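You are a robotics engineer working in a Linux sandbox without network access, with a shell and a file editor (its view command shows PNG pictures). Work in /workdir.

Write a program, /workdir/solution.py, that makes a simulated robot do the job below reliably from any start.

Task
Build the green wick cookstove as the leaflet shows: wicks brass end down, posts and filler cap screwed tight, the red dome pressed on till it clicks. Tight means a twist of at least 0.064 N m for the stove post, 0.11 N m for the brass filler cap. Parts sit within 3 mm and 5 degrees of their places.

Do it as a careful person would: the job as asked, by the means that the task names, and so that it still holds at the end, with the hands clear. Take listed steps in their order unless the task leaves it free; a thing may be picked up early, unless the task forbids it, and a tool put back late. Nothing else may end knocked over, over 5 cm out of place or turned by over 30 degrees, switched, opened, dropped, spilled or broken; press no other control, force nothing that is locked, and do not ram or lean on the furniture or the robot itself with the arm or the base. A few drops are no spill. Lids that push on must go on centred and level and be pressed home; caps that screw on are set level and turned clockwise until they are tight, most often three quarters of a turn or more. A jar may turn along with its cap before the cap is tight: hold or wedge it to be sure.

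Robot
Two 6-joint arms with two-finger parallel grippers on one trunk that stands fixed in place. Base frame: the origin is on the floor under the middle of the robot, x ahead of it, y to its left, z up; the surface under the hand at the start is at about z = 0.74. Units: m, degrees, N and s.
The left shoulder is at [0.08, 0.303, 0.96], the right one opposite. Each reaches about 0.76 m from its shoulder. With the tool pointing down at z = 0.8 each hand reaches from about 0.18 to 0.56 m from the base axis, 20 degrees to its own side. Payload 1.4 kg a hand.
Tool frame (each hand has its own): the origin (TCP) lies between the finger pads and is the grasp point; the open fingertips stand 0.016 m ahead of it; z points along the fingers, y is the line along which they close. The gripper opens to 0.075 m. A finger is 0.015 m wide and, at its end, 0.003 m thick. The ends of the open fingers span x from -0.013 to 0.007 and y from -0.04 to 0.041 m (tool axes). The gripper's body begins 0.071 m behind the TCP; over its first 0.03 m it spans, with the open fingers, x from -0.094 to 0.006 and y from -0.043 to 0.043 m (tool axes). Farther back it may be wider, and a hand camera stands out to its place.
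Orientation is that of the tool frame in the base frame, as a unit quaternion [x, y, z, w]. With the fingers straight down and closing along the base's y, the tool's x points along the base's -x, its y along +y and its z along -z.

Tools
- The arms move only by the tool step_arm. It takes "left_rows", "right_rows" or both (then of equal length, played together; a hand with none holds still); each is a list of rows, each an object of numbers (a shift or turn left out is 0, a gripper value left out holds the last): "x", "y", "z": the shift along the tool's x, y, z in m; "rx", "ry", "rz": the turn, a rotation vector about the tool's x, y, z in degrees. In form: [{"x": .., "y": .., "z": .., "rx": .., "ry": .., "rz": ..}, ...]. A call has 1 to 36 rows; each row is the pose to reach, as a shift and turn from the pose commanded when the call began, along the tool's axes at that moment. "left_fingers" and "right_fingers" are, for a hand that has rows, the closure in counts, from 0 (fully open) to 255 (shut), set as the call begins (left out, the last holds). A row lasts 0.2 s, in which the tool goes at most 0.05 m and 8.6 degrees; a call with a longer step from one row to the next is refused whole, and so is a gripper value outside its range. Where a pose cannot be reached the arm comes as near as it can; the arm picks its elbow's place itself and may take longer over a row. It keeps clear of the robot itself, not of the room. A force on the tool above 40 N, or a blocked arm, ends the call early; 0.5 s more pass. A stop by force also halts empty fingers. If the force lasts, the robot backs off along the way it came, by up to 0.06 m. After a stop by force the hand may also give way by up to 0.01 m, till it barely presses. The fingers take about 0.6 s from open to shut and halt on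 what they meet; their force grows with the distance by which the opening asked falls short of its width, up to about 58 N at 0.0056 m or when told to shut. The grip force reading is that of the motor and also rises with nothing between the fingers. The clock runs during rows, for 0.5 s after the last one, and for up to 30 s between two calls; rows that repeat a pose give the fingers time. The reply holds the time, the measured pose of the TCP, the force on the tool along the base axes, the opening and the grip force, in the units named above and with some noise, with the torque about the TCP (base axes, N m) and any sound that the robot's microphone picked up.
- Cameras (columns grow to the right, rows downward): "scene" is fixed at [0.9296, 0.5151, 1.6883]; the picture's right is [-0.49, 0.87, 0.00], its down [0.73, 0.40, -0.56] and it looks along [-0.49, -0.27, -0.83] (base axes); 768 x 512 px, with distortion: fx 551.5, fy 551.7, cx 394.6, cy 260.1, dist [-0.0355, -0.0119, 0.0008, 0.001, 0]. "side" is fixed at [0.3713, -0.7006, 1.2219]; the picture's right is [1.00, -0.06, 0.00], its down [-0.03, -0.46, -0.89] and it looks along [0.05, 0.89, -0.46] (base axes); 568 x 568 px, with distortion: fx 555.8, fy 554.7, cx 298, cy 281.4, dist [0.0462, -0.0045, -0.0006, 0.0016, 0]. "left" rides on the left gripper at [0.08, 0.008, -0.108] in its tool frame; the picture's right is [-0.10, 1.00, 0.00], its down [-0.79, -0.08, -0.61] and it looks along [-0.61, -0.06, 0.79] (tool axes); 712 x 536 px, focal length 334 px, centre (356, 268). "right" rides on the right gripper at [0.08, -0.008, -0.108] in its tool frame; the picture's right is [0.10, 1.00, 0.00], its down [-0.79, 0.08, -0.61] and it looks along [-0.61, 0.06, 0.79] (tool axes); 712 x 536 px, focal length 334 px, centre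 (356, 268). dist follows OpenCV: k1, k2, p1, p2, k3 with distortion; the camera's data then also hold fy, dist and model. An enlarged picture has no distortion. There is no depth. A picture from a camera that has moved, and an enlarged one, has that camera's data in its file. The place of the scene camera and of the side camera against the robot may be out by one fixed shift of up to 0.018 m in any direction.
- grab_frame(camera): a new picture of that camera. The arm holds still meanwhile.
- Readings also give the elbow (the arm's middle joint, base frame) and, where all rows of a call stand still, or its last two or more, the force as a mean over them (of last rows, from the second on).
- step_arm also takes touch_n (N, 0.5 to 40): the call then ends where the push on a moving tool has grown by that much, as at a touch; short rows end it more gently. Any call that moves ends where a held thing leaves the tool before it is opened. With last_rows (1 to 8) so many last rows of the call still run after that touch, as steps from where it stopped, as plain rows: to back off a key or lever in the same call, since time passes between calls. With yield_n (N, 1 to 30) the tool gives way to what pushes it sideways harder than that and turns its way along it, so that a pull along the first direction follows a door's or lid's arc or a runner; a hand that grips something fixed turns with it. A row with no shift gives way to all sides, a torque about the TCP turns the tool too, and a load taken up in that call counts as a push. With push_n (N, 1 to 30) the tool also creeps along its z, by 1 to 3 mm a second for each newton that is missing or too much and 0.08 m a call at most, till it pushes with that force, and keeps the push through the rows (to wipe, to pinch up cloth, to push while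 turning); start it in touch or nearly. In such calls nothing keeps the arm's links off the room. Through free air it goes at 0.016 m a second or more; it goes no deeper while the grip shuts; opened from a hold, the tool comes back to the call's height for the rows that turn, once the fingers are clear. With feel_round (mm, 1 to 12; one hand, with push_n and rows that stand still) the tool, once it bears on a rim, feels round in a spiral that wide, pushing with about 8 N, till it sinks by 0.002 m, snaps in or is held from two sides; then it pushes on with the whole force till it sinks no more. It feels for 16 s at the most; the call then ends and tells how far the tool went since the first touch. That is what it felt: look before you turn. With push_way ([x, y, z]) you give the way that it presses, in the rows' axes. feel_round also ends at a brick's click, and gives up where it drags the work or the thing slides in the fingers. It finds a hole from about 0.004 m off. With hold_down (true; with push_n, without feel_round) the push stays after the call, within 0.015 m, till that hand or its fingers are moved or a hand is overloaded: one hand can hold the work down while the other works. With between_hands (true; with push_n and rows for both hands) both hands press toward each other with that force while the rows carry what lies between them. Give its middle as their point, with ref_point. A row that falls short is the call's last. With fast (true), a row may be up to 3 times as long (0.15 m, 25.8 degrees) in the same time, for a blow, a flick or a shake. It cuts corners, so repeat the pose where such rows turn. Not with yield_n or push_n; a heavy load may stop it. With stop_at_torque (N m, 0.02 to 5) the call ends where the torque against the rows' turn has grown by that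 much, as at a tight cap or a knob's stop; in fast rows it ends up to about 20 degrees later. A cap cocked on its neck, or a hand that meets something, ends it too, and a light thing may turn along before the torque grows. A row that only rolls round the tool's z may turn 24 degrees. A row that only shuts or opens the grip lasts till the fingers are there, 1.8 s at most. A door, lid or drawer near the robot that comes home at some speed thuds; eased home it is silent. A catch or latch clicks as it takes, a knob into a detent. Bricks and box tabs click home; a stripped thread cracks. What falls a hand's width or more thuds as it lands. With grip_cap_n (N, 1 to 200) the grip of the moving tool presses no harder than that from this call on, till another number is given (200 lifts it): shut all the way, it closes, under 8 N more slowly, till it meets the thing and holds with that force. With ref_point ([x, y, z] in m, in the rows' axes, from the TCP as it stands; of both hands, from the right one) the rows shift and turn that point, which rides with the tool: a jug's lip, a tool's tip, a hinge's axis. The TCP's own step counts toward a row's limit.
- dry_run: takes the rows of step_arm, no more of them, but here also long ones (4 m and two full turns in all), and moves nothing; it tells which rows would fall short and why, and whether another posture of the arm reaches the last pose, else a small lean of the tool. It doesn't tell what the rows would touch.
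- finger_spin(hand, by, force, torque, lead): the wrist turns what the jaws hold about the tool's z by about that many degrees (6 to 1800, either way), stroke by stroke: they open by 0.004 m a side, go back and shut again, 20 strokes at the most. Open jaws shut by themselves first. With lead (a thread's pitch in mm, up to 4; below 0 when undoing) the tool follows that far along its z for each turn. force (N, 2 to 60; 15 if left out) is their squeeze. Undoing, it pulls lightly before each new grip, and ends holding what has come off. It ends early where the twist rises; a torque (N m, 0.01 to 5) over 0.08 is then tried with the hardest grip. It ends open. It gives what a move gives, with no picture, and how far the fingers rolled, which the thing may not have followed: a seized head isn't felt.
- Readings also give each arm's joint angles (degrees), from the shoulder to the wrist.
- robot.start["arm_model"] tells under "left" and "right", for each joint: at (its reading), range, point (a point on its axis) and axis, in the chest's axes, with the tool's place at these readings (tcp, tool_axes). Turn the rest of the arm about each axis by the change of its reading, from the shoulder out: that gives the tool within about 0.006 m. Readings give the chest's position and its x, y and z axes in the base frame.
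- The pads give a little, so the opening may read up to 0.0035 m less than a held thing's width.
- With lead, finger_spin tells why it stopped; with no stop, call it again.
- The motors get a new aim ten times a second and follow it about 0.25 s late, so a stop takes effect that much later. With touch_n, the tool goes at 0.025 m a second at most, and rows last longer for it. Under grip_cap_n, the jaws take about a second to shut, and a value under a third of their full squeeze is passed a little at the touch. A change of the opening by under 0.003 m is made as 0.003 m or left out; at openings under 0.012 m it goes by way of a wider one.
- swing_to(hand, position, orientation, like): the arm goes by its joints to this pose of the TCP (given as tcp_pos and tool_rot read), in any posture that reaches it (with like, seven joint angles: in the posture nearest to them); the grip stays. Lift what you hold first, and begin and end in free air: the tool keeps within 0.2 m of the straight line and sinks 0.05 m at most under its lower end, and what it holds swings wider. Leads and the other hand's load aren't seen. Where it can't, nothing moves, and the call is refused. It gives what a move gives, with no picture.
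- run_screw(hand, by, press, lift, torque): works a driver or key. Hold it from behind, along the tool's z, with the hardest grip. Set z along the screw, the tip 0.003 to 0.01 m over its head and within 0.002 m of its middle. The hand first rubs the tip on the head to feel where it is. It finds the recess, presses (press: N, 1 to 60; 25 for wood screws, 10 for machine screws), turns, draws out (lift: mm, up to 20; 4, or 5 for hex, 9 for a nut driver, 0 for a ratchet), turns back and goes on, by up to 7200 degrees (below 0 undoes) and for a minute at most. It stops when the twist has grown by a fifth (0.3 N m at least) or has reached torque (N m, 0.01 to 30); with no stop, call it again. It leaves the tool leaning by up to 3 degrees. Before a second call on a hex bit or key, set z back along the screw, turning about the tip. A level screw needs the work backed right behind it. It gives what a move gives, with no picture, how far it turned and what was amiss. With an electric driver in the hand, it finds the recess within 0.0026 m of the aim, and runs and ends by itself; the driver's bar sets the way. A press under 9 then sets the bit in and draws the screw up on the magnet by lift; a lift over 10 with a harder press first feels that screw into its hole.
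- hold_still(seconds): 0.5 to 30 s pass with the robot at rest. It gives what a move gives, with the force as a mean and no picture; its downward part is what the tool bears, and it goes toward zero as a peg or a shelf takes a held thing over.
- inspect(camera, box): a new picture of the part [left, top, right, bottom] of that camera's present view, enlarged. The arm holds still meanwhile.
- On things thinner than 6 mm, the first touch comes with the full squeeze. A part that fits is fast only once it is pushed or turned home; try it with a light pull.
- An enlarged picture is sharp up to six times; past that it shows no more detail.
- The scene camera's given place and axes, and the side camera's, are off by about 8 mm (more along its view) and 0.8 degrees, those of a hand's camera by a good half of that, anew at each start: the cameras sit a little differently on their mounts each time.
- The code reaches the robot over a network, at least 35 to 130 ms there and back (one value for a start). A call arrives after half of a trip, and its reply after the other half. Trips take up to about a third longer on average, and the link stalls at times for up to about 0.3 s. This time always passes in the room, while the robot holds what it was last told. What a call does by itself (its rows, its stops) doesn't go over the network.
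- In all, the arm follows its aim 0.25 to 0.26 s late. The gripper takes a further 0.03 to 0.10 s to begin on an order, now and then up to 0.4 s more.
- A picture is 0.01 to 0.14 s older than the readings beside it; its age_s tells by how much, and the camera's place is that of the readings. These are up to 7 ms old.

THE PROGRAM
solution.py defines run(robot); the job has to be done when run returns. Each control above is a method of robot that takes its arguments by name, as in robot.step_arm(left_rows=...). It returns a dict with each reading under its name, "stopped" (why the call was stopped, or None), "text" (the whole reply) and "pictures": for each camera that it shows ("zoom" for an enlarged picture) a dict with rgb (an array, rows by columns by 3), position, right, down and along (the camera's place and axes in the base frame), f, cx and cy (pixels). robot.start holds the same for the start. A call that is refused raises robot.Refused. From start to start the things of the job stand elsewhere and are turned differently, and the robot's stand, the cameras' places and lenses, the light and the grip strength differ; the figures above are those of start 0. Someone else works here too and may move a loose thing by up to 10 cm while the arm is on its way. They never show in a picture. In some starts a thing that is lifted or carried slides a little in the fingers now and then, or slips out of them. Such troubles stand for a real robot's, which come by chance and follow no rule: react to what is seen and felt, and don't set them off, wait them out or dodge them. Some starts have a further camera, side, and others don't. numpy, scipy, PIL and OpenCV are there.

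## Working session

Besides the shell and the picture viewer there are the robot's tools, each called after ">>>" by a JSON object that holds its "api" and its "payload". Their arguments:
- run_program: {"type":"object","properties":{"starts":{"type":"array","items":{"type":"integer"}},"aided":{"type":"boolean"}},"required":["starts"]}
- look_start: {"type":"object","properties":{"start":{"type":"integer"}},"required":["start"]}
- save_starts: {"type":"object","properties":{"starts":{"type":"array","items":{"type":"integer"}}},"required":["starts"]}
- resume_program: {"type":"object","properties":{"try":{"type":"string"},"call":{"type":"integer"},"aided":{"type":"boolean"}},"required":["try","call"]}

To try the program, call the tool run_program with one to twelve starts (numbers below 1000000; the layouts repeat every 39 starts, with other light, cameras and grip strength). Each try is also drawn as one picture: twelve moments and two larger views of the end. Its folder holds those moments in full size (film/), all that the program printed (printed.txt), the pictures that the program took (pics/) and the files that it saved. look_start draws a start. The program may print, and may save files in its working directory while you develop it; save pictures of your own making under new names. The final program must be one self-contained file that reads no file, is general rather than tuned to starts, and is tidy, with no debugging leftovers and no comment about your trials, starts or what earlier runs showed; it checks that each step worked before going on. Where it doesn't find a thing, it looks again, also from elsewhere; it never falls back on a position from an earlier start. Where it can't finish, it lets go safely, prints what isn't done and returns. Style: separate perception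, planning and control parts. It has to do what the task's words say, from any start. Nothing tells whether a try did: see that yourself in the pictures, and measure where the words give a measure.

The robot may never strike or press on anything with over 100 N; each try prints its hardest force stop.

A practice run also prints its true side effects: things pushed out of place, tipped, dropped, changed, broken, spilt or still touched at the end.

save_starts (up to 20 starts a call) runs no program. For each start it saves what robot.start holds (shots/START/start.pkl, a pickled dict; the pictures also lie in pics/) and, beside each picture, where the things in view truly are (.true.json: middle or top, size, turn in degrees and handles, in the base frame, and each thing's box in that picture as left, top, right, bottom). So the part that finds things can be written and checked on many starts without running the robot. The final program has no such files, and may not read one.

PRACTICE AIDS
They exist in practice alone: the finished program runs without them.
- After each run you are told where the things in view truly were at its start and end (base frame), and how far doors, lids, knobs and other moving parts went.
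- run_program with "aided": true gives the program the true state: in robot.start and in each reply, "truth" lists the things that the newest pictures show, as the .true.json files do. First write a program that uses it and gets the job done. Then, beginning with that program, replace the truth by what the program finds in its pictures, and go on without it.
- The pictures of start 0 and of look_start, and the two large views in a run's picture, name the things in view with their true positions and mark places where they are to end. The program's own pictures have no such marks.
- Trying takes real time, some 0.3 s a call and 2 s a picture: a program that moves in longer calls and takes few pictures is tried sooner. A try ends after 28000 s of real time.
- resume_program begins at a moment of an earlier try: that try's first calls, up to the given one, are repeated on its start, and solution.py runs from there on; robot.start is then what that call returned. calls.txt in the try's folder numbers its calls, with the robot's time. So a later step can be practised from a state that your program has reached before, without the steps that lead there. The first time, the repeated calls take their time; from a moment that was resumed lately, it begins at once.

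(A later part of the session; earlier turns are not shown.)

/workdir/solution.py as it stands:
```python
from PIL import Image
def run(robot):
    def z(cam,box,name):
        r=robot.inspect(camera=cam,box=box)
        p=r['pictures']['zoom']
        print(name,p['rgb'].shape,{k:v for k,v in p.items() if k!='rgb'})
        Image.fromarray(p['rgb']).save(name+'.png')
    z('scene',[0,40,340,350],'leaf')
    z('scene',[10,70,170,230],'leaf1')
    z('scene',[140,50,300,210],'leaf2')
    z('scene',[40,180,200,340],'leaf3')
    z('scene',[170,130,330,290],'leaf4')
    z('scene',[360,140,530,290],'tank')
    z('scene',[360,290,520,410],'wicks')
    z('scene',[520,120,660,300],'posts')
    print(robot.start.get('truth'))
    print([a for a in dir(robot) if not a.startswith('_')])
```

View /workdir/v/leaf.png

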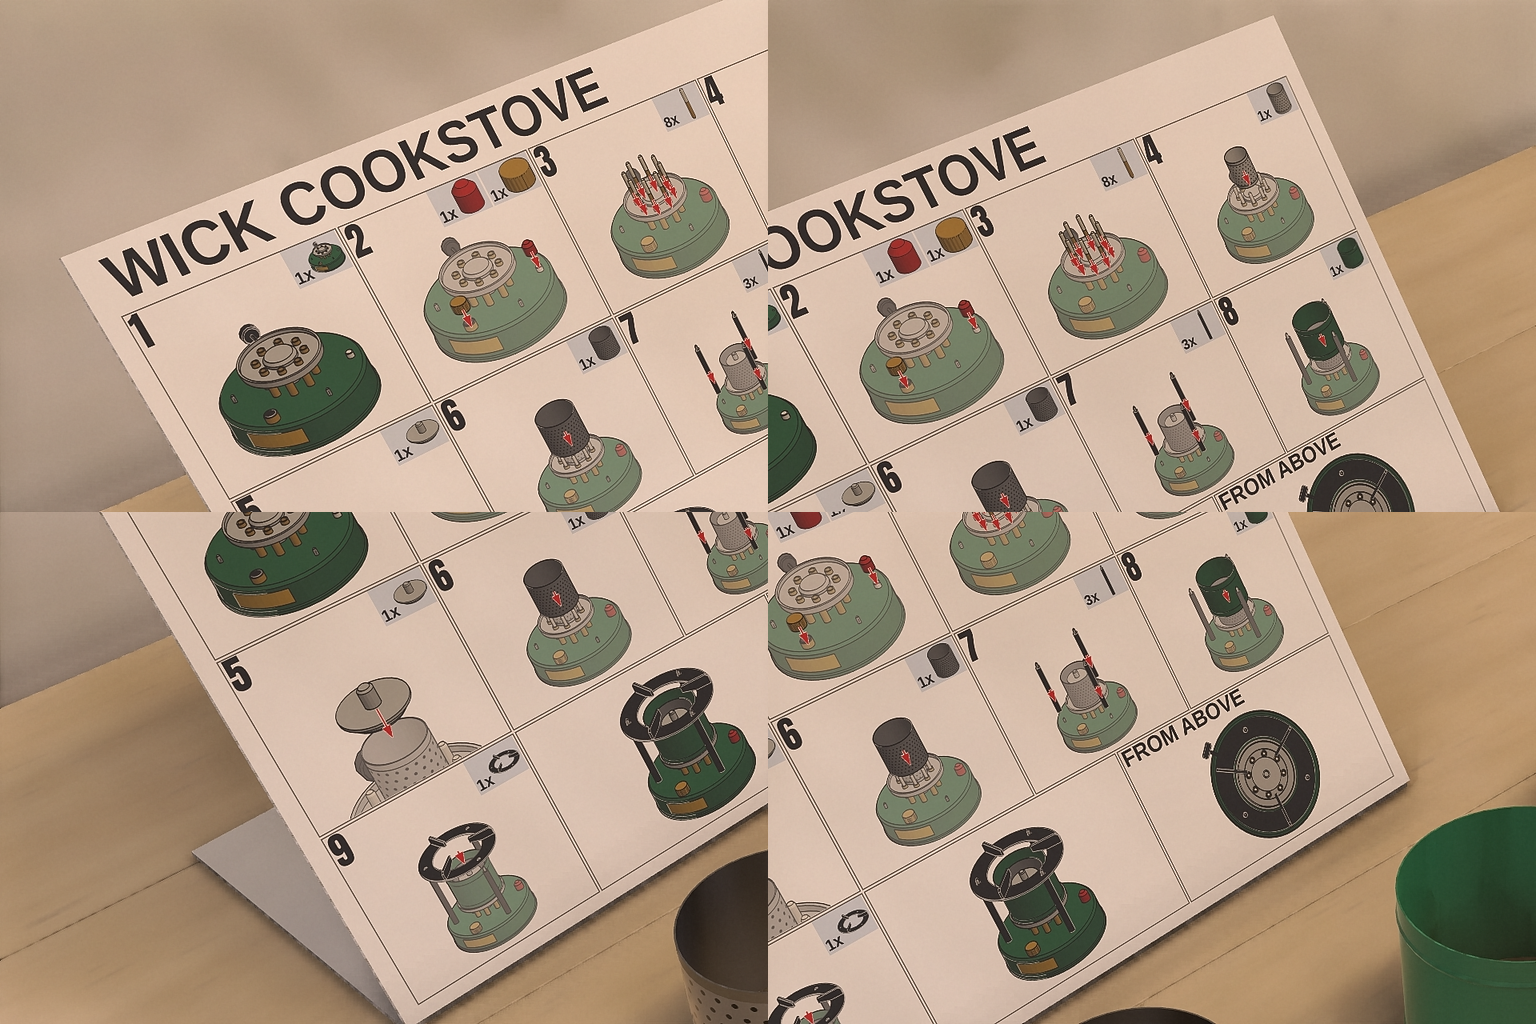

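View /workdir/v/parts.png

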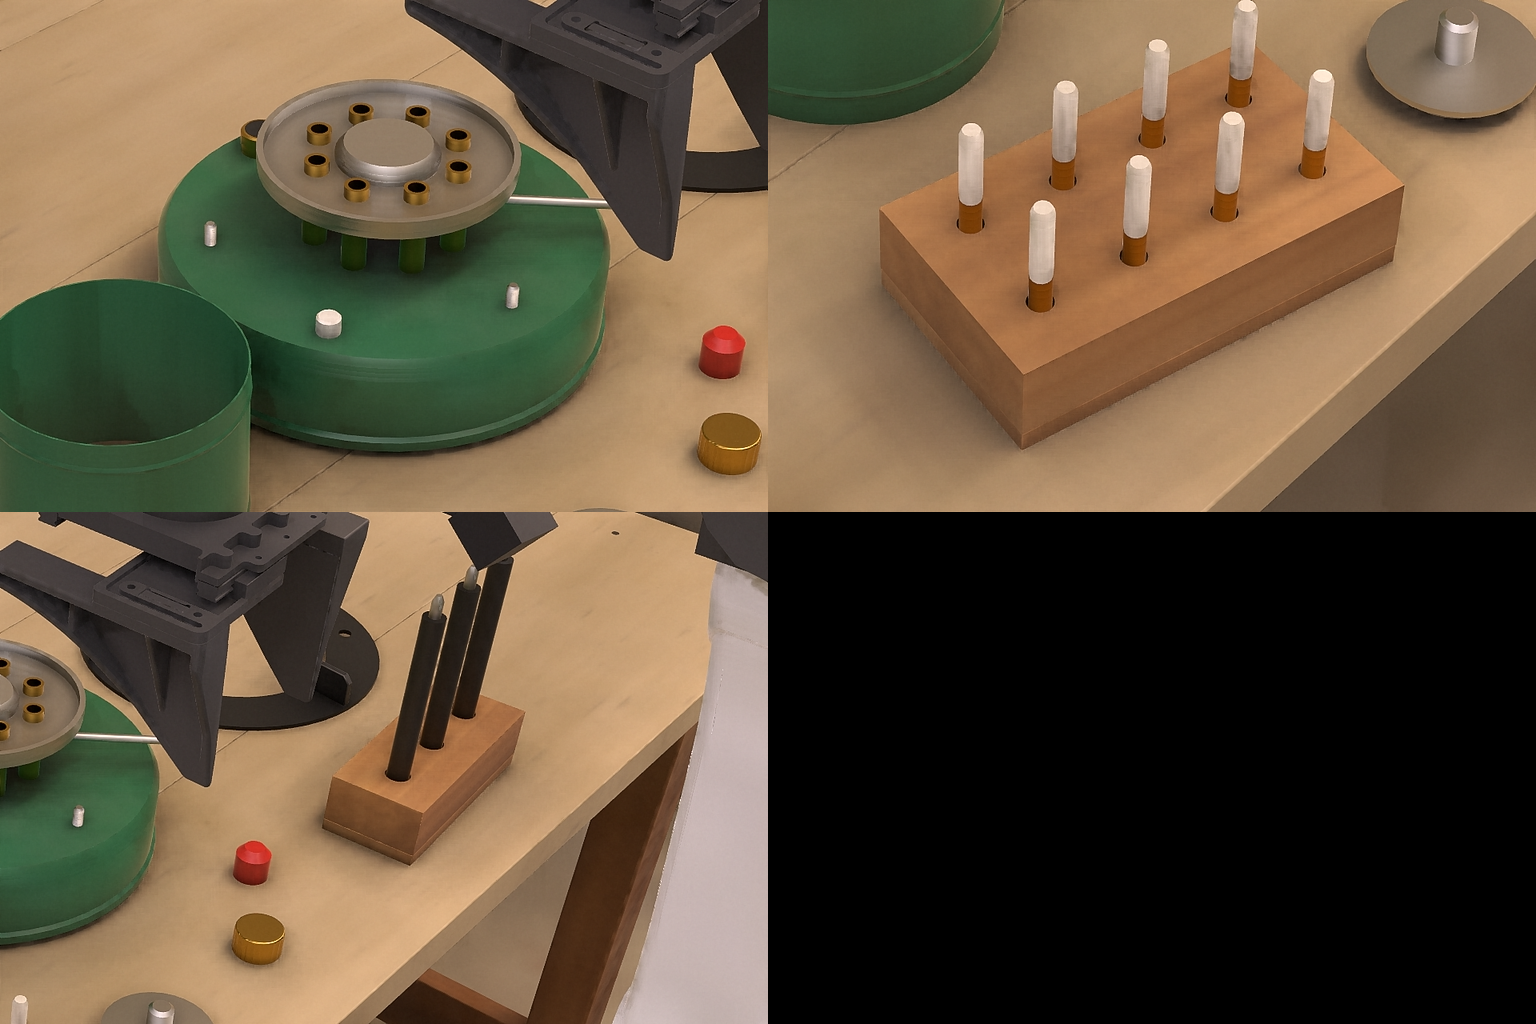

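View /workdir/runs/003_start18/film.png

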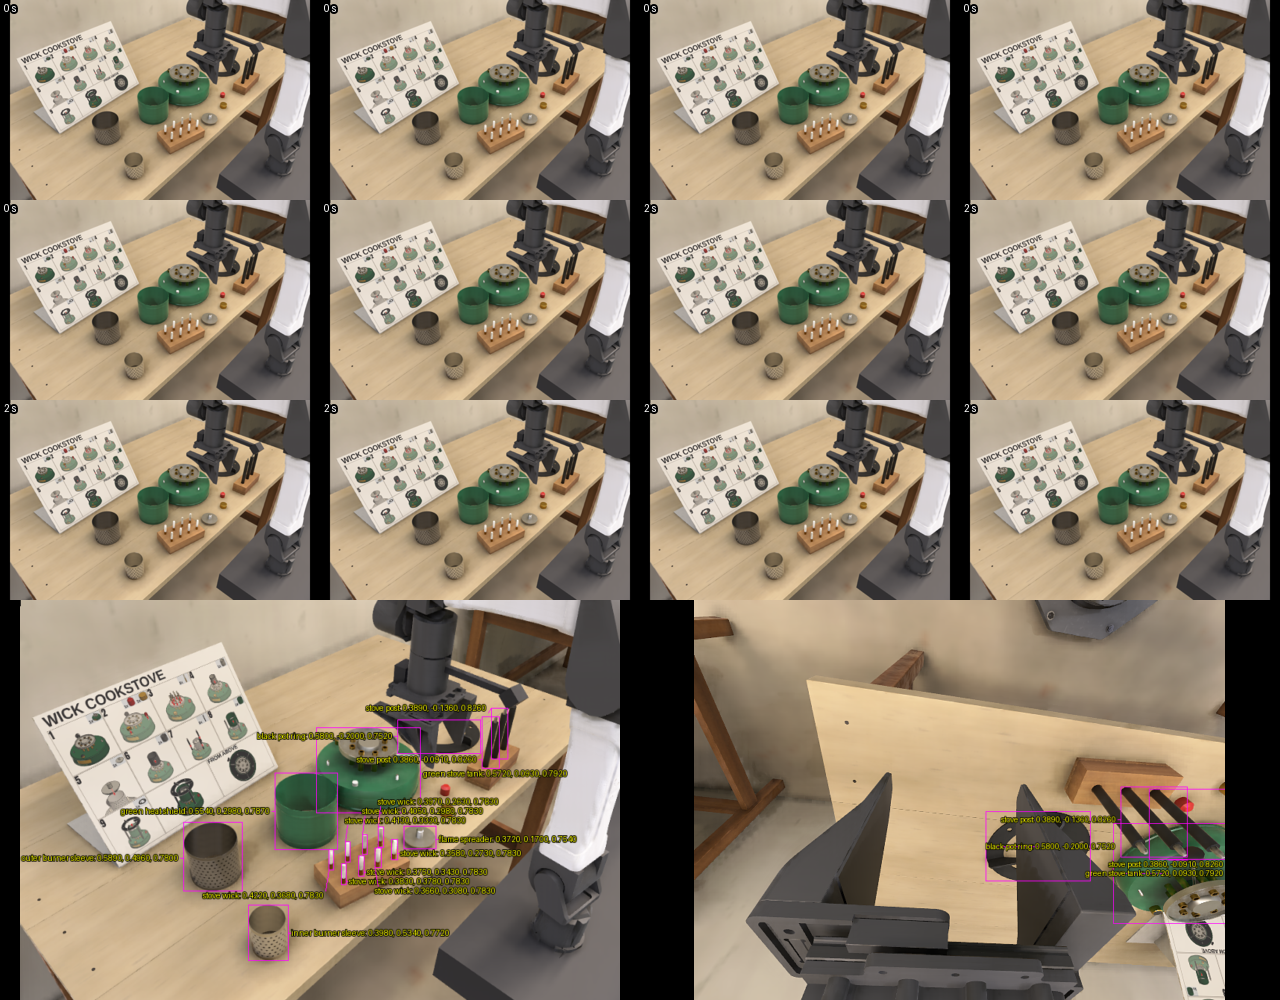

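```bash
cd /workdir
python3 - <<'E'
import pickle,numpy as np
from scipy.spatial.transform import Rotation as R
np.set_printoptions(precision=4,suppress=True,linewidth=200)
def zero(m):
    # bring to all-zero readings
    P=np.array(m['point']);A=np.array(m['axis']);t=np.array(m['tcp']);X=np.array(m['tool_axes']).T
    for j in range(7):
        if j==2: continue
        Q=R.from_rotvec(-np.radians(m['at'][j])*A[j]/np.linalg.norm(A[j])).as_matrix()
        for k in range(j+1,7):
            P[k]=P[j]+Q@(P[k]-P[j]);A[k]=Q@A[k]
        t=P[j]+Q@(t-P[j]);X=Q@X
    return P,A,t,X
for i in [0,2,31]:
    s=pickle.load(open(f'shots/{i}/start.pkl','rb'))
    for h in ['left','right']:
        P,A,t,X=zero(s['arm_model'][h])
        print(i,h);print(np.hstack([P,A]));print(t,X.ravel())
E
```

```text
0 left
[[ 0.06    0.3    -0.0409  0.      0.     -1.    ]
 [ 0.08    0.2999  0.     -0.      1.      0.    ]
 [ 0.08    0.2999  0.      0.      0.      0.    ]
 [ 0.08    0.3     0.264  -0.      1.      0.    ]
 [ 0.02    0.3     0.509  -0.      1.     -0.    ]
 [-0.0195  0.3     0.583  -1.     -0.     -0.0002]
 [ 0.02    0.2647  0.583  -0.      1.      0.    ]]
[0.064  0.1337 0.583 ] [ 1.     -0.0001  0.      0.0001 -0.0001 -1.      0.0001  1.     -0.    ]
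0 right
[[ 0.06   -0.3    -0.0409  0.      0.      1.    ]
 [ 0.08   -0.3     0.     -0.0001  1.      0.    ]
 [ 0.08   -0.3     0.      0.      0.      0.    ]
 [ 0.08   -0.3     0.264  -0.0001  1.      0.    ]
 [ 0.0201 -0.3     0.509  -0.0001  1.      0.    ]
 [-0.0194 -0.3     0.583   0.9999  0.0001  0.0001]
 [ 0.0201 -0.2646  0.5831 -0.0001  1.      0.0001]]
[ 0.0641 -0.1337  0.583 ] [ 1.      0.0001 -0.0001  0.0001  0.0001  1.      0.0001 -1.      0.0001]
2 left
[[ 0.06    0.3    -0.0409  0.      0.     -1.    ]
 [ 0.08    0.3     0.      0.      1.      0.    ]
 [ 0.08    0.3     0.      0.      0.      0.    ]
 [ 0.08    0.3     0.264   0.      1.      0.    ]
 [ 0.02    0.3     0.5089  0.      1.      0.    ]
 [-0.0195  0.3     0.5829 -1.      0.     -0.    ]
 [ 0.02    0.2646  0.5829 -0.      1.      0.    ]]
[0.064  0.1336 0.5828] [ 1.      0.      0.     -0.     -0.     -1.     -0.0001  1.     -0.    ]
2 right
[[ 0.06   -0.3    -0.0409  0.      0.      1.    ]
 [ 0.08   -0.3     0.     -0.      1.      0.    ]
 [ 0.08   -0.3     0.      0.      0.      0.    ]
 [ 0.08   -0.3     0.264  -0.      1.      0.    ]
 [ 0.02   -0.3     0.5091 -0.      1.      0.    ]
 [-0.0195 -0.3     0.5831  1.      0.     -0.0001]
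 [ 0.02   -0.2647  0.5831 -0.      1.     -0.0001]]
[ 0.064  -0.1337  0.5832] [ 1.     -0.0002 -0.     -0.     -0.0001  1.     -0.0002 -1.     -0.0001]
31 left
[[ 0.06    0.3    -0.0409  0.      0.     -1.    ]
 [ 0.08    0.3     0.      0.      1.      0.    ]
 [ 0.08    0.3     0.      0.      0.      0.    ]
 [ 0.08    0.3     0.264   0.      1.     -0.    ]
 [ 0.0201  0.3     0.509   0.      1.     -0.    ]
 [-0.0195  0.3     0.583  -1.      0.     -0.0001]
 [ 0.0201  0.2647  0.583   0.      1.      0.    ]]
[0.0641 0.1338 0.5831] [ 1.  0. -0.  0. -0. -1.  0.  1. -0.]
31 right
[[ 0.06   -0.3    -0.0409  0.      0.      1.    ]
 [ 0.08   -0.3     0.     -0.      1.      0.    ]
 [ 0.08   -0.3     0.      0.      0.      0.    ]
 [ 0.08   -0.2999  0.264  -0.      1.     -0.    ]
 [ 0.02   -0.3     0.5091 -0.      1.      0.    ]
 [-0.0195 -0.3     0.5831  1.      0.     -0.0001]
 [ 0.0201 -0.2647  0.5831 -0.0001  1.     -0.    ]]
[ 0.064  -0.1337  0.583 ] [ 1.     -0.     -0.0001  0.      0.0001  1.     -0.     -1.     -0.    ]
```

```bash
cd /workdir; mkdir -p src; cat > src/kin.py <<'E'
import numpy as np
from scipy.spatial.transform import Rotation

UP = np.array([0.0, 0.0, 1.0])


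def unit(v):
    v = np.asarray(v, float)
    return v / np.linalg.norm(v)


def rot(vector):
    """Rotation matrix of a rotation vector in radians."""
    x, y, z = vector
    angle = np.sqrt(x * x + y * y + z * z)
    k = np.array([[0.0, -z, y], [z, 0.0, -x], [-y, x, 0.0]])
    if angle < 1e-9:
        return np.eye(3) + k
    return np.eye(3) + np.sin(angle) / angle * k + (1 - np.cos(angle)) / angle ** 2 * (k @ k)


def rotvec(matrix):
    return Rotation.from_matrix(matrix).as_rotvec()


def rot_z(degrees):
    return rot([0, 0, np.radians(degrees)])


def pose(position=(0, 0, 0), axes=None):
    t = np.eye(4)
    t[:3, 3] = position
    if axes is not None:
        t[:3, :3] = axes
    return t


def inv(t):
    return pose(-t[:3, :3].T @ t[:3, 3], t[:3, :3].T)


def apply(t, points):
    return np.asarray(points, float) @ t[:3, :3].T + t[:3, 3]


def wrap(degrees):
    return (degrees + 180.0) % 360.0 - 180.0


def tool_axes(heading, lean):
    """Jaws level, fingers leaning from straight down toward the compass heading (degrees)."""
    s, c = np.sin(np.radians(lean)), np.cos(np.radians(lean))
    return rot_z(heading) @ np.array([[-c, 0, s], [0, 1, 0], [-s, 0, -c]])


class Kinematics:
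    """One arm. Angles in degrees: swing, shoulder, elbow, wrist pitch, wrist yaw, roll."""
    UPPER, FORE, FORE_SIDE, WRIST, HAND, CRANK, SHOULDER = 0.264, 0.245, 0.06, 0.074, 0.1663, 0.044, 0.02
    LOW = np.array([-148.0, -88.0, 2.0, -88.0, -88.0, -118.0])
    HIGH = np.array([148.0, 118.0, 175.0, 88.0, 88.0, 118.0])

    def __init__(self, side):
        self.sign = 1.0 if side == 'left' else -1.0
        self.base = np.array([0.06, 0.3 * self.sign, 0.96])

    def from_readings(self, a):
        return np.array([-self.sign * a[0], a[1], a[3], a[4], self.sign * (a[5] - 90.0), self.sign * a[6]])

    def frames(self, q):
        """Points and axes of the six joints, and the tool's pose."""
        q = np.radians(q)
        r = rot([0, 0, q[0]])
        points, axes = [self.base], [UP]
        p = self.base + r @ [self.SHOULDER, 0, 0]
        for angle, link in ((q[1], (0, 0, self.UPPER)), (q[2], (-self.FORE_SIDE, 0, self.FORE)), (q[3], (0, 0, self.WRIST))):
            points.append(p)
            axes.append(r[:, 1])
            r = r @ rot([0, angle, 0])
            p = p + r @ link
        points.append(p)
        axes.append(-r[:, 0])
        r = r @ rot([-q[4], 0, 0])
        points.append(p)
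        axes.append(-r[:, 2])
        r = r @ rot([0, 0, -q[5]])
        return np.array(points), np.array(axes), pose(p + r @ [self.CRANK, 0, self.HAND], r)

    def forward(self, q):
        return self.frames(q)[2]

    def inverse(self, t):
        """Joint angles for a tool pose, and the slack left in the arm's stretch (m, below 0: out of reach)."""
        r = t[:3, :3]
        w = t[:3, 3] - r @ [self.CRANK, 0, self.HAND] - self.base
        swing = np.arctan2(w[1], w[0])
        r = rot([0, 0, -swing]) @ r
        yaw = np.arcsin(np.clip(r[1, 2], -1, 1))
        pitch = np.arctan2(r[0, 2], r[2, 2]) % (2 * np.pi)
        rest = (rot([0, pitch, 0]) @ rot([-yaw, 0, 0])).T @ r
        roll = -np.arctan2(rest[1, 0], rest[0, 0])
        out = np.hypot(w[0], w[1]) - self.SHOULDER - self.WRIST * np.sin(pitch)
        high = w[2] - self.WRIST * np.cos(pitch)
        fore, span = np.hypot(self.FORE, self.FORE_SIDE), np.hypot(out, high)
        bend = np.arccos(np.clip((span ** 2 - self.UPPER ** 2 - fore ** 2) / (2 * self.UPPER * fore), -1, 1))
        shoulder = np.arctan2(out, high) - np.arctan2(fore * np.sin(bend), self.UPPER + fore * np.cos(bend))
        elbow = bend + np.arctan2(self.FORE_SIDE, self.FORE)
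        return np.degrees([swing, shoulder, elbow, pitch - shoulder - elbow, yaw, roll]), self.UPPER + fore - span

    def reaches(self, t, slack=0.008, margin=3.0):
        q, left = self.inverse(t)
        return left >= slack and bool(np.all(q >= self.LOW + margin) and np.all(q <= self.HIGH - margin))
E
python3 - <<'E'
import sys; sys.path.insert(0,'src')
from kin import *
import pickle,json,glob
np.set_printoptions(precision=4,suppress=True,linewidth=200)
for i in [0,2,31]:
    s=pickle.load(open(f'shots/{i}/start.pkl','rb'))
    for h in ['left','right']:
        K=Kinematics(h); q=K.from_readings(s['arm_model'][h]['at']); T=K.forward(q)
        print(T[:3,3]-s[h+'_tcp_pos'],np.degrees(rotvec(T[:3,:3].T@Rotation.from_quat(s[h+'_tool_rot']).as_matrix())),K.inverse(T)[0]-q)
def minlean(K,p,offs=(0,)):
    az=np.degrees(np.arctan2(*(p-K.base)[1::-1]))
    for lean in range(0,100,3):
        for o in offs:
            if K.reaches(pose(p,tool_axes(az+o,lean))): return lean
    return 999
L,Rr=Kinematics('left'),Kinematics('right')
for i in range(39):
    th=json.load(open(f'shots/{i}/pics/000_scene.true.json'))['things']
    d={}
    for t in th: d.setdefault(t['name'],[]).append(np.array(t['centre']))
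    tk=d['green stove tank'][0]
    f=lambda K,p,z:minlean(K,np.array([p[0],p[1],z]))
    far=lambda K,r:tk+r*unit([*(tk-K.base)[:2],0])
    print(i,'tubeL',f(L,far(L,.036),.87),'studL',f(L,far(L,.09),.88),'studR',f(Rr,far(Rr,.09),.88),'ringplace',f(L,tk,.98),f(Rr,tk,.98),'wick',max(f(L,p,.81) for p in d['stove wick']),'inner',f(L,d['inner burner sleeve'][0],.795),'outer',f(L,d['outer burner sleeve'][0],.81),'shield',f(L,d['green heat shield'][0],.825),'ring',f(Rr,d['black pot ring'][0],.76),'post',f(Rr,d['stove post'][0],.84),f(L,d['stove post'][0],.84),'spr',f(L,d['flame spreader'][0],.765))
E
```

```text
[-0.0001  0.0002  0.    ] [-0.1073 -0.0666  0.0839] [ 0. -0.  0. -0. -0. -0.]
[ 0.     -0.      0.0001] [ 0.0258 -0.0407 -0.0743] [-0. -0.  0.  0. -0.  0.]
[-0.  0.  0.] [-0.0787 -0.0214  0.0167] [-0. -0.  0.  0.  0.  0.]
[ 0.0001  0.0001 -0.    ] [-0.0628 -0.0124  0.0041] [ 0. -0. -0.  0.  0. -0.]
[ 0.      0.0001 -0.0001] [ 0.0152  0.0144 -0.0328] [ 0. -0.  0. -0. -0.  0.]
[-0.0001  0.0001  0.0001] [-0.03   -0.0089  0.014 ] [ 0. -0.  0. -0. -0.  0.]
0 tubeL 15 studL 30 studR 60 ringplace 18 45 wick 0 inner 0 outer 18 shield 18 ring 27 post 0 3 spr 0
1 tubeL 27 studL 42 studR 33 ringplace 30 21 wick 0 inner 0 outer 24 shield 15 ring 15 post 0 33 spr 0
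2 tubeL 36 studL 51 studR 75 ringplace 39 54 wick 0 inner 39 outer 21 shield 39 ring 33 post 0 18 spr 0
3 tubeL 21 studL 33 studR 81 ringplace 24 57 wick 0 inner 0 outer 39 shield 15 ring 15 post 0 18 spr 0
4 tubeL 27 studL 39 studR 54 ringplace 30 42 wick 0 inner 0 outer 12 shield 12 ring 24 post 0 39 spr 0
5 tubeL 21 studL 36 studR 48 ringplace 24 36 wick 0 inner 0 outer 6 shield 3 ring 9 post 0 18 spr 0
6 tubeL 30 studL 42 studR 999 ringplace 30 63 wick 0 inner 0 outer 24 shield 21 ring 15 post 0 0 spr 0
7 tubeL 39 studL 51 studR 999 ringplace 39 63 wick 0 inner 0 outer 12 shield 24 ring 42 post 0 24 spr 0
8 tubeL 42 studL 57 studR 999 ringplace 42 78 wick 0 inner 21 outer 51 shield 54 ring 33 post 0 21 spr 0
9 tubeL 45 studL 60 studR 60 ringplace 45 48 wick 0 inner 0 outer 21 shield 24 ring 30 post 0 57 spr 0
10 tubeL 18 studL 30 studR 75 ringplace 21 54 wick 0 inner 0 outer 24 shield 6 ring 36 post 0 9 spr 0
11 tubeL 24 studL 39 studR 48 ringplace 27 36 wick 0 inner 0 outer 9 shield 15 ring 6 post 0 27 spr 0
12 tubeL 30 studL 42 studR 66 ringplace 33 48 wick 0 inner 0 outer 27 shield 36 ring 33 post 0 15 spr 0
13 tubeL 33 studL 45 studR 999 ringplace 33 66 wick 3 inner 6 outer 48 shield 42 ring 39 post 0 24 spr 0
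14 tubeL 42 studL 57 studR 999 ringplace 42 999 wick 12 inner 6 outer 51 shield 45 ring 39 post 3 15 spr 0
15 tubeL 21 studL 33 studR 66 ringplace 24 51 wick 0 inner 0 outer 27 shield 12 ring 15 post 0 3 spr 0
16 tubeL 51 studL 69 studR 999 ringplace 51 72 wick 3 inner 6 outer 42 shield 36 ring 42 post 0 39 spr 0
17 tubeL 21 studL 33 studR 57 ringplace 24 42 wick 0 inner 0 outer 30 shield 0 ring 3 post 0 3 spr 0
18 tubeL 30 studL 45 studR 72 ringplace 33 54 wick 0 inner 0 outer 21 shield 6 ring 12 post 0 12 spr 0
19 tubeL 36 studL 51 studR 54 ringplace 39 42 wick 0 inner 0 outer 0 shield 30 ring 30 post 0 27 spr 0
20 tubeL 33 studL 48 studR 51 ringplace 36 39 wick 0 inner 0 outer 0 shield 15 ring 21 post 0 18 spr 0
21 tubeL 45 studL 60 studR 999 ringplace 45 66 wick 6 inner 3 outer 48 shield 48 ring 69 post 0 24 spr 0
22 tubeL 42 studL 57 studR 999 ringplace 42 66 wick 0 inner 15 outer 81 shield 18 ring 45 post 0 42 spr 0
23 tubeL 36 studL 51 studR 51 ringplace 39 39 wick 0 inner 0 outer 48 shield 15 ring 18 post 0 30 spr 0
24 tubeL 33 studL 48 studR 54 ringplace 36 42 wick 0 inner 0 outer 9 shield 33 ring 12 post 0 36 spr 0
25 tubeL 33 studL 45 studR 78 ringplace 36 57 wick 0 inner 12 outer 39 shield 9 ring 36 post 0 24 spr 0
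26 tubeL 18 studL 30 studR 999 ringplace 21 66 wick 3 inner 0 outer 36 shield 33 ring 36 post 0 12 spr 0
27 tubeL 15 studL 30 studR 999 ringplace 18 63 wick 0 inner 3 outer 27 shield 36 ring 42 post 0 0 spr 0
28 tubeL 9 studL 21 studR 63 ringplace 12 48 wick 0 inner 0 outer 24 shield 0 ring 24 post 0 6 spr 0
29 tubeL 21 studL 36 studR 90 ringplace 24 60 wick 0 inner 0 outer 21 shield 21 ring 24 post 0 9 spr 0
30 tubeL 15 studL 27 studR 42 ringplace 18 33 wick 0 inner 0 outer 15 shield 0 ring 18 post 0 9 spr 0
31 tubeL 51 studL 66 studR 999 ringplace 51 93 wick 9 inner 33 outer 72 shield 39 ring 54 post 3 39 spr 0
32 tubeL 18 studL 30 studR 60 ringplace 21 45 wick 0 inner 0 outer 36 shield 12 ring 18 post 0 9 spr 0
33 tubeL 18 studL 30 studR 42 ringplace 21 33 wick 0 inner 0 outer 15 shield 15 ring 36 post 0 30 spr 0
34 tubeL 27 studL 39 studR 999 ringplace 30 75 wick 3 inner 15 outer 69 shield 27 ring 69 post 0 6 spr 0
35 tubeL 45 studL 60 studR 63 ringplace 48 48 wick 0 inner 0 outer 33 shield 30 ring 33 post 0 36 spr 0
36 tubeL 24 studL 36 studR 36 ringplace 27 27 wick 0 inner 0 outer 9 shield 15 ring 0 post 0 33 spr 0
37 tubeL 18 studL 30 studR 57 ringplace 21 45 wick 0 inner 0 outer 21 shield 24 ring 3 post 0 0 spr 0
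38 tubeL 30 studL 45 studR 72 ringplace 33 54 wick 0 inner 0 outer 57 shield 9 ring 30 post 0 21 spr 0
```

```bash
cd /workdir; cat > src/devrec.py <<'E'
import pickle as _pickle, time as _time, traceback as _tb


class Recorder:
    """Development only: logs every call."""
    def __init__(self, robot):
        self._r = robot
        self.start = robot.start
        self.Refused = robot.Refused
        self.log = []
        self.npic = 0

    def __getattr__(self, name):
        f = getattr(self._r, name)
        def call(**kw):
            r = f(**kw)
            self.log.append((name, kw, {k: v for k, v in r.items() if k != 'pictures'},
                             {c: {k: v for k, v in p.items() if k != 'rgb'} for c, p in r.get('pictures', {}).items()}))
            return r
        return call

    def note(self, tag, data):
        self.log.append(('note', tag, data, None))

    def save(self):
        with open('log.pkl', 'wb') as f:
            _pickle.dump(self.log, f)
E
cat > src/exp_base.py <<'E'
class Arm0:
    def __init__(self, robot, side):
        self.robot, self.side, self.kin = robot, side, Kinematics(side)
        self.take(robot.start)
        self.cmd = self.read.copy()
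    def take(self, r):
        self.r = r
        self.q = self.kin.from_readings(r[self.side + '_joint angles'])
        self.read = pose(r[self.side + '_tcp_pos'], Rotation.from_quat(r[self.side + '_tool_rot']).as_matrix())
    def go(self, target, step=0.04, turn=7.0, hold=0, fingers=None, **kw):
        d = inv(self.cmd) @ target
        v = np.degrees(rotvec(d[:3, :3]))
        n = int(max(1, np.ceil(np.linalg.norm(d[:3, 3]) / step), np.ceil(np.linalg.norm(v) / turn)))
        rows = [dict(zip(('x', 'y', 'z', 'rx', 'ry', 'rz'), map(float, np.r_[d[:3, 3], v] * min(1, (i + 1) / n)))) for i in range(n + hold)]
        kw[self.side + '_rows'] = rows
        if fingers is not None: kw[self.side + '_fingers'] = fingers
        r = self.robot.step_arm(**kw)
        self.take(r)
        self.cmd = target.copy()
        return r
    def err(self, t):
        return np.round((self.read[:3, 3] - t[:3, 3]) * 1000, 1), np.round(np.degrees(rotvec(self.read[:3, :3] @ t[:3, :3].T)), 2)
    def az(self, p):
        d = np.asarray(p) - self.kin.base
        return np.degrees(np.arctan2(d[1], d[0]))
E
cat > src/exp1.py <<'E'
def run(robot):
    robot = Recorder(robot)
    try:
        L, R = Arm0(robot, 'left'), Arm0(robot, 'right')
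        tank = np.array([0.509, 0.112, 0.84])
        t = pose([0.28, -0.38, 1.02], tool_axes(-20, 0))
        r = R.go(t); print(r['text']); print(list(r.keys()), list(r['pictures'])); print(R.err(t))
        k = 0
        for (dp, head, lean) in [((-.10, .04, .14), -23, 0), ((-.06, .02, .10), -23, 10), ((-.02, .01, .08), -23, 20), ((0, 0, .06), -23, 35), ((0, 0, .06), 10, 35), ((0, 0, .06), -55, 35), ((0, 0, .06), -23, 50),((-.05, 0.02, .08), -23, 50), ((-.06, -.02, .10), 40, 10), ((-.06, .06, .10), -90, 10)]:
            t = pose(tank + dp, tool_axes(head, lean))
            print(k, L.kin.inverse(t)); k += 1
            r = L.go(t, hold=2); print(L.err(t), r['left_wrist_force'], r['left_ft_torque'], r['stopped'])
            r = robot.grab_frame(camera='left')
            robot.inspect(camera='left', box=[236, 160, 476, 340])
            if k in (4, 7):
                robot.grab_frame(camera='side'); robot.grab_frame(camera='scene')
        t = pose([0.42, 0.05, 1.0], tool_axes(0, 45))
        L.go(t, hold=2)
        robot.inspect(camera='side', box=[130, 20, 400, 290])
        robot.grab_frame(camera='scene')
        for f in (0, 64, 128, 192, 230, 255):
            r = L.go(t, hold=4, fingers=f); print(f, r['left_grip_width'], r['left_grasp_force'])
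            robot.grab_frame(camera='left')
        robot.inspect(camera='side', box=[130, 20, 400, 290])
        # small steps
        for ax in range(3):
            for s in (1, 1, 1, 1, 1, 1, -1, -1, -1, -1, -1, -1):
                t = t.copy(); t[ax, 3] += s * 0.001
                L.go(t); print(ax, s, L.err(t), np.round(L.read[:3, 3] * 1000, 1))
        r = robot.dry_run(left_rows=[dict(z=0.4)]); print(r['text'])
    finally:
        robot.save()
E
cat src/kin.py src/devrec.py src/exp_base.py src/exp1.py > solution.py
```

```text
(no output)
```

>>> {"api": "run_program", "payload": {"starts": [0], "aided": true}}

```text
start 0: the program ran to its end; ended at 70 s after 88 calls; force stops 0; side effects: none; picture: runs/004_start0/film.png
truly, at the start (base frame, m): green stove tank middle [0.509, 0.112, 0.792], turned -79.0 degrees; stove wick middle [0.33, 0.43, 0.783], turned -95.0 degrees; stove wick middle [0.327, 0.395, 0.783], turned -95.0 degrees; stove wick middle [0.324, 0.359, 0.783], turned -95.0 degrees; stove wick middle [0.32, 0.323, 0.783], turned -95.0 degrees; stove wick middle [0.37, 0.427, 0.783], turned -95.0 degrees; stove wick middle [0.367, 0.391, 0.783], turned -95.0 degrees; stove wick middle [0.364, 0.355, 0.783], turned -95.0 degrees; stove wick middle [0.36, 0.319, 0.783], turned -95.0 degrees; inner burner sleeve middle [0.35, 0.645, 0.772], turned -65.0 degrees; outer burner sleeve middle [0.496, 0.637, 0.78], turned 54.0 degrees; green heat shield middle [0.583, 0.427, 0.787], turned -147.0 degrees; flame spreader middle [0.315, 0.193, 0.754], turned -15.0 degrees; black pot ring middle [0.633, -0.182, 0.752], turned -89.0 degrees; stove post middle [0.316, -0.103, 0.826], turned -85.0 degrees; stove post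 middle [0.32, -0.147, 0.826], turned -85.0 degrees
truly, at the end (base frame, m): green stove tank middle [0.509, 0.112, 0.792], turned -79.0 degrees; stove wick middle [0.33, 0.43, 0.783], turned -95.0 degrees; stove wick middle [0.327, 0.395, 0.783], turned -95.0 degrees; stove wick middle [0.324, 0.359, 0.783], turned -95.0 degrees; stove wick middle [0.32, 0.323, 0.783], turned -95.0 degrees; stove wick middle [0.37, 0.427, 0.783], turned -95.0 degrees; stove wick middle [0.367, 0.391, 0.783], turned -95.0 degrees; stove wick middle [0.364, 0.355, 0.783], turned -95.0 degrees; stove wick middle [0.36, 0.319, 0.783], turned -95.0 degrees; inner burner sleeve middle [0.35, 0.645, 0.772], turned -65.0 degrees; outer burner sleeve middle [0.496, 0.637, 0.78], turned 54.0 degrees; green heat shield middle [0.583, 0.427, 0.787], turned -147.0 degrees; flame spreader middle [0.315, 0.193, 0.754], turned -15.0 degrees; black pot ring middle [0.633, -0.182, 0.752], turned -89.0 degrees; stove post middle [0.316, -0.103, 0.826], turned -85.0 degrees; stove post middle [0.32, -0.147, 0.826], turned -85.0 degrees
 0.08, 0.  ])) [ 423.7   50.2 1000.2]
0 -1 (array([ 0.8,  0.8, -0.2]), array([0.  , 0.08, 0.  ])) [422.8  50.8 999.8]
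0 -1 (array([ 1.5,  0.5, -0.1]), array([ 0.04,  0.08, -0.11])) [422.5  50.5 999.9]
0 -1 (array([ 0.9,  0.1, -0.4]), array([-0.02,  0.23, -0.26])) [420.9  50.1 999.6]
1 1 (array([ 0.9, -0.1,  0.1]), array([ 0.04,  0.08, -0.11])) [ 420.9   50.9 1000.1]
1 1 (array([ 0.5,  0.3, -1.3]), array([ 0.15,  0.33, -0.06])) [420.5  52.3 998.7]
1 1 (array([-0.1,  0.3, -0.1]), array([0.  , 0.23, 0.  ])) [419.9  53.3 999.9]
1 1 (array([ 0. ,  0.1, -0.7]), array([0.11, 0.33, 0.04])) [420.   54.1 999.3]
1 1 (array([ 0.1,  0.9, -1.2]), array([0.17, 0.33, 0.19])) [420.1  55.9 998.8]
1 1 (array([-0.5,  0.8, -0.8]), array([0.06, 0.33, 0.15])) [419.5  56.8 999.2]
1 -1 (array([-0.5,  1.4, -0.9]), array([0.06, 0.33, 0.15])) [419.5  56.4 999.1]
1 -1 (array([-0.4,  1.7, -0.5]), array([0.06, 0.23, 0.15])) [419.6  55.7 999.5]
1 -1 (array([-0.1,  1.9,  0. ]), array([-0.04,  0.23,  0.11])) [ 419.9   54.9 1000. ]
1 -1 (array([-0.5,  2. ,  0. ]), array([0.  , 0.23, 0.  ])) [ 419.5   54.  1000. ]
1 -1 (array([0.2, 2.1, 0. ]), array([ 0.04,  0.08, -0.11])) [ 420.2   53.1 1000. ]
1 -1 (array([-0.1,  1.3, -0.4]), array([-0.06,  0.08, -0.15])) [419.9  51.3 999.6]
2 1 (array([0.5, 0.5, 0.1]), array([-0.17, -0.03, -0.19])) [ 420.5   50.5 1001.1]
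2 1 (array([1.1, 0.6, 1. ]), array([-0.27, -0.13, -0.24])) [ 421.1   50.6 1003. ]
2 1 (array([1.1, 0.3, 1.1]), array([-0.27, -0.13, -0.24])) [ 421.1   50.3 1004.1]
2 1 (array([ 0.5,  0.2, -0.2]), array([-0.17, -0.03, -0.19])) [ 420.5   50.2 1003.8]
2 1 (array([ 1.1, -0.2,  1. ]), array([-0.32, -0.03, -0.13])) [ 421.1   49.8 1006. ]
2 1 (array([ 0.3, -0.3, -0.4]), array([-0.17, -0.03, -0.19])) [ 420.3   49.7 1005.6]
2 -1 (array([ 0.3, -0.4,  0.7]), array([-0.17, -0.03, -0.19])) [ 420.3   49.6 1005.7]
2 -1 (array([0.4, 0. , 1.4]), array([-0.17, -0.03, -0.19])) [ 420.4   50.  1005.4]
2 -1 (array([-0.1,  1.2,  0.7]), array([-0.06,  0.23, -0.15])) [ 419.9   51.2 1003.7]
2 -1 (array([-0.1,  0.9,  1.4]), array([-0.02,  0.23, -0.26])) [ 419.9   50.9 1003.4]
2 -1 (array([-0.8,  1.6, -0.4]), array([ 0.19,  0.44, -0.17])) [ 419.2   51.6 1000.6]
2 -1 (array([-1.1,  1.6, -0.1]), array([ 0.13,  0.33, -0.32])) [418.9  51.6 999.9]
left hand would fall short: row 1 (row 1: the arm is stretched; short by 0.037 m and 0.0 degrees; no clear posture reaches the last pose from here; it does with the tool turned by [0.0, -30.0, 0.0] degrees about the base axes)
```

```bash
cd /workdir; head -c 7000 runs/004_start0/printed.txt; ls runs/004_start0/pics/*.png | xargs -n1 basename | tr '\n' ' '
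cat > mont.py <<'E'
import sys
from PIL import Image, ImageDraw
def mont(files,out,cols=3,w=712,h=536):
    W=Image.new('RGB',(w*cols,h*((len(files)+cols-1)//cols)))
    for j,f in enumerate(files):
        im=Image.open(f).convert('RGB') if isinstance(f,str) else Image.fromarray(f)
        s=min(w/im.width,h/im.height); im=im.resize((int(im.width*s),int(im.height*s)),Image.LANCZOS)
        if isinstance(f,str): ImageDraw.Draw(im).text((3,3),f.split('/')[-1],fill=(255,255,0))
        W.paste(im,(j%cols*w,j//cols*h))
    W.save(out)
if __name__=='__main__':
    mont(sys.argv[5:],sys.argv[1],int(sys.argv[2]),int(sys.argv[3]),int(sys.argv[4]))
E
python3 mont.py v/a.png 4 500 376 $(ls runs/004_start0/pics/*_left.png | sed -n 2,13p)
```

```text
clock: 2.6
left_tcp_pos: [0.2989, 0.3431, 1.0334]
left_tool_rot: [0.003, 1.0, 0.004, 0.001]
left_wrist_force: [0.2, 0.6, 0.9]
left_ft_torque: [0.01, -0.06, 0.0]
left_grip_width: 0.0752
left_grasp_force: 0.0
left_joint angles: [-8.5, 4.0, 0.0, 88.2, 87.7, 90.4, -8.7]
left_elbow: [0.0981, 0.3062, 1.223]
right_tcp_pos: [0.28, -0.3793, 1.0194]
right_tool_rot: [0.175, 0.985, -0.001, 0.002]
right_wrist_force: [-1.8, 1.0, -0.5]
right_ft_torque: [-0.06, -0.03, -0.02]
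right_grip_width: 0.0752
right_grasp_force: 0.2
right_joint angles: [-19.8, 1.6, 0.0, 94.0, 84.2, 90.1, 0.4]
right_elbow: [0.0859, -0.3091, 1.2239]
right joints allow a turn about the tool's z of: [120.0, -120.0]
chest position: [0.0001, -0.0001, 0.96]
chest axes: [[1.0, 0.0, 0.0], [0.0, 1.0, 0.0], [0.0, 0.0, 1.0]]
['stopped', 'text', 'clock', 'left_tcp_pos', 'left_tool_rot', 'left_wrist_force', 'left_ft_torque', 'left_grip_width', 'left_grasp_force', 'left_joint angles', 'left_elbow', 'right_tcp_pos', 'right_tool_rot', 'right_wrist_force', 'right_ft_torque', 'right_grip_width', 'right_grasp_force', 'right_joint angles', 'right_elbow', "right joints allow a turn about the tool's z of", 'chest position', 'chest axes', 'truth', 'pictures'] []
(array([ 0. ,  0.7, -0.6]), array([-0.15, -0.21, -0.15]))
0 (array([-2.29823345e+01,  3.60104350e+01,  5.70699437e+01,  8.69196213e+01,
        0.00000000e+00, -1.76654544e-02]), np.float64(0.03641380863772248))
(array([-0. ,  0.1,  0.4]), array([-0.16, -0.2 ,  0.16])) [-1.5, 1.2, -0.8] [-0.02, 0.01, 0.0] None
1 (array([-2.33465645e+01,  3.54889513e+01,  6.61511948e+01,  6.83600331e+01,
        6.01799454e-02,  3.41299574e-01]), np.float64(0.05299117427492067))
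(array([-0.7, -0.2,  1.1]), array([-0.02,  0.17, -0.17])) [1.4, -0.9, 0.7] [-0.01, 0.0, -0.03] None
2 (array([-22.5183564 ,  35.10903302,  72.08607662,  52.80554099,
        -0.1647301 ,  -0.45259819]), np.float64(0.06540217997303499))
(array([-0.8,  0.4,  1.4]), array([-0.01,  0.5 ,  0.37])) [-1.3, 0.9, 0.6] [0.0, -0.01, 0.0] None
3 (array([-22.68051341,  27.78904621,  92.43217584,  24.77919647,
        -0.18324934,  -0.26170899]), np.float64(0.11688693078022455))
(array([-1.3,  0.9, -1. ]), array([0.05, 0.45, 0.13])) [1.9, -0.2, -0.5] [0.01, 0.01, -0.03] None
4 (array([-26.91903646,  31.21322971,  86.25021809,  33.29620965,
        20.15367365,  31.61073667]), np.float64(0.09983483060847037))
(array([ 0.6, -0.4,  1.4]), array([-0.42, -0.45, -0.16])) [-1.6, 0.4, -1.6] [-0.03, 0.0, 0.05] None
5 (array([-18.56759637,  31.120019  ,  86.41828537,  33.06662843,
       -19.91539165, -31.15910289]), np.float64(0.10028263713008762))
(array([0.6, 0.6, 1.8]), array([-0.3 , -0.37,  0.3 ])) [-1.0, 1.2, -0.5] [0.0, -0.03, -0.02] None
6 (array([-22.64773965,  19.76170669, 112.47979334,  -2.24096682,
        -0.26984638,  -0.22643026]), np.float64(0.17988895703843866))
(array([-1.4,  0.5, -1.7]), array([-0.  ,  0.53,  0.03])) [0.6, 0.5, 0.1] [0.02, -0.01, -0.01] None
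7 (array([-22.7842659 ,   6.97484287, 123.62384981,  -0.59849269,
        -0.16526175,  -0.13867159]), np.float64(0.21947563098023204))
(array([ 1. , -1.5,  0.6]), array([-0.14, -0.38, -0.08])) [0.5, -0.4, 0.3] [-0.01, -0.04, -0.01] None
8 (array([-26.41282545,  40.18733198,  58.21615371,  77.56063205,
         9.15699829,  66.0894975 ]), np.float64(0.03834216382208078))
(array([-0.1,  0.5,  0.4]), array([ 0.16, -0.32, -0.19])) [-2.3, 0.9, -0.8] [0.06, -0.01, -0.03] None
9 (array([-20.11299674,  31.39952376,  72.37492672,  72.75572326,
        -9.38446527, -69.6021187 ]), np.float64(0.06603733249834559))
(array([ 1.4,  0.5, -0.9]), array([ 0.18, -0.03,  0.57])) [1.0, -0.5, -0.4] [0.06, -0.03, -0.01] None
0 0.0752 0.1
64 0.056 0.1
128 0.0368 0.0
192 0.0192 0.1
230 0.008 0.0
255 0.0 44.4
0 1 (array([-0.5,  0.8,  0. ]), array([-0.15,  0.08,  0.06])) [ 420.5   50.8 1000. ]
0 1 (array([-0.8,  1. , -0.1]), array([-0.15,  0.08,  0.06])) [421.2  51.  999.9]
0 1 (array([-1.2,  1.6,  0. ]), array([-0.09,  0.08,  0.21])) [ 421.8   51.6 1000. ]
0 1 (array([-0.9,  1.4,  0. ]), array([-0.09,  0.08,  0.21])) [ 423.1   51.4 1000. ]
0 1 (array([-0.5,  0.8,  0.6]), array([-0.13, -0.03,  0.32])) [ 424.5   50.8 1000.6]
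0 1 (array([-0.5,  1.1,  1. ]), array([-0.13, -0.03,  0.32])) [ 425.5   51.1 1001. ]
0 -1 (array([0.4, 0.4, 1.1]), array([-0.19, -0.03,  0.17])) [ 425.4   50.4 1001.1]
0 -1 (array([0.7, 0.2, 0.9]), array([-0.15, -0.03,  0.06])) [ 424.7   50.2 1000.9]
0 -1 (array([0.7, 0.2, 0.2]), array([0.  , 0.08, 0.  ])) [ 423.7   50.2 1000.2]
0 -1 (array([ 0.8,  0.8, -0.2]), array([0.  , 0.08, 0.  ])) [422.8  50.8 999.8]
0 -1 (array([ 1.5,  0.5, -0.1]), array([ 0.04,  0.08, -0.11])) [422.5  50.5 999.9]
0 -1 (array([ 0.9,  0.1, -0.4]), array([-0.02,  0.23, -0.26])) [420.9  50.1 999.6]
1 1 (array([ 0.9, -0.1,  0.1]), array([ 0.04,  0.08, -0.11])) [ 420.9   50.9 1000.1]
1 1 (array([ 0.5,  0.3, -1.3]), array([ 0.15,  0.33, -0.06])) [420.5  52.3 998.7]
1 1 (array([-0.1,  0.3, -0.1]), array([0.  , 0.23, 0.  ])) [419.9  53.3 999.9]
1 1 (array([ 0. ,  0.1, -0.7]), array([0.11, 0.33, 0.04])) [420.   54.1 999.3]
1 1 (array([ 0.1,  0.9, -1.2]), array([0.17, 0.33, 0.19])) [420.1  55.9 998.8]
1 1 (array([-0.5,  0.8, -0.8]), array([0.06, 0.33, 0.15])) [419.5  56.8 999.2]
1 -1 (array([-0.5,  1.4, -0.9]), array([0.06, 0.33, 0.15])) [419.5  56.4 999.1]
1 -1 (array([-0.4,  1.7, -0.5]), array([0.06, 0.23, 0.15])) [419.6  55.7 999.5]
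1 -1 (array([-0.1,  1.9,  0. ]), array([-0.04,  0.23,  0.11])) [ 419.9   54.9 1000. ]
1 -1 (array([-0.5,  2. ,  0. ]), array([0.  , 0.23, 0.  ])) [ 419.5   54.  1000. ]
1 -1 (array([0.2, 2.1, 0. ]), array([ 0.04,  0.08, -0.11])) [ 420.2   53.1 1000. ]
1 -1 (array([-0.1,  1.3, -0.4]), array([-0.06,  0.08, -0.15])) [419.9  51.3 999.6]
2 1 (array([0.5, 0.5, 0.1]), array([-0.17, -0.03, -0.19])) [ 420.5   50.5 1001.1]
2 1 (array([1.1, 0.6, 1. ]), array([-0.27, -0.13, -0.24])) [ 421.1   50.6 1003. ]
2 1 (array([1.1, 0.3, 1.1]), array([-0.27, -0.13, -0.24])) [ 421.1   50.3 1004.1]
2 1 (array([ 0.5,  0.2, -0.2]), array([-0.17, -0.03, -0.19])) [ 420.5   50.2 1003.8]
2 1 (array([ 1.1, -0.2,  1. ]), array([-0.32, -0.03, -0.13])) [ 421.1   49.8 1006. ]
2 1 (array([ 0.3, -0.3, -0.4]), array([-0.17, -0.03, -0.19])) [ 420.3   49.7 1005.6]
2 -1 (array([ 0.3, -0.4,  0.7]), array([-0.17, -0.03, -0.19])) [ 420.3   49.6 1005.7]
2 -1 (array([0.4, 0. , 1.4]), array([-0.17, -0.03, -0.19])) [ 420.4   50.  1005.4]
2 -1 (array([-0.1,  1.2,  0.7]), array([-0.06,  0.23, -0.15])) [ 419.9   51.2 1003.7]
2 -1 (array([-0.1,  0.9,  1.4]), array([-0.02,  0.23, -0.26])) [ 419.9   50.9 1003.4]
2 -1 (array([-0.8,  1.6, -0.4]), array([ 0.19,  0.44, -0.17])) [ 419.2   51.6 1000.6]
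2 -1 (array([-1.1,  1.6, -0.1]), array([ 0.13,  0.33, -0.32])) [418.9  51.6 999.9]
left hand would fall short: row 1 (row 1: the arm is stretched; short by 0.037 m and 0.0 degrees; no clear posture reaches the last pose from here; it does with the tool turned by [0.0, -30.0, 0.0] degrees about the base axes)
000_left.png 000_right.png 000_scene.png 000_side.png 003_left.png 004_zoom.png 007_left.png 008_zoom.png 010_left.png 011_zoom.png 013_left.png 014_zoom.png 015_side.png 016_scene.png 018_left.png 019_zoom.png 022_left.png 023_zoom.png 025_left.png 026_zoom.png 027_side.png 028_scene.png 030_left.png 031_zoom.png 033_left.png 034_zoom.png 037_left.png 038_zoom.png 040_zoom.png 041_scene.png 043_left.png 045_left.png 048_left.png 050_left.png 052_left.png 055_left.png 056_zoom.png 
```

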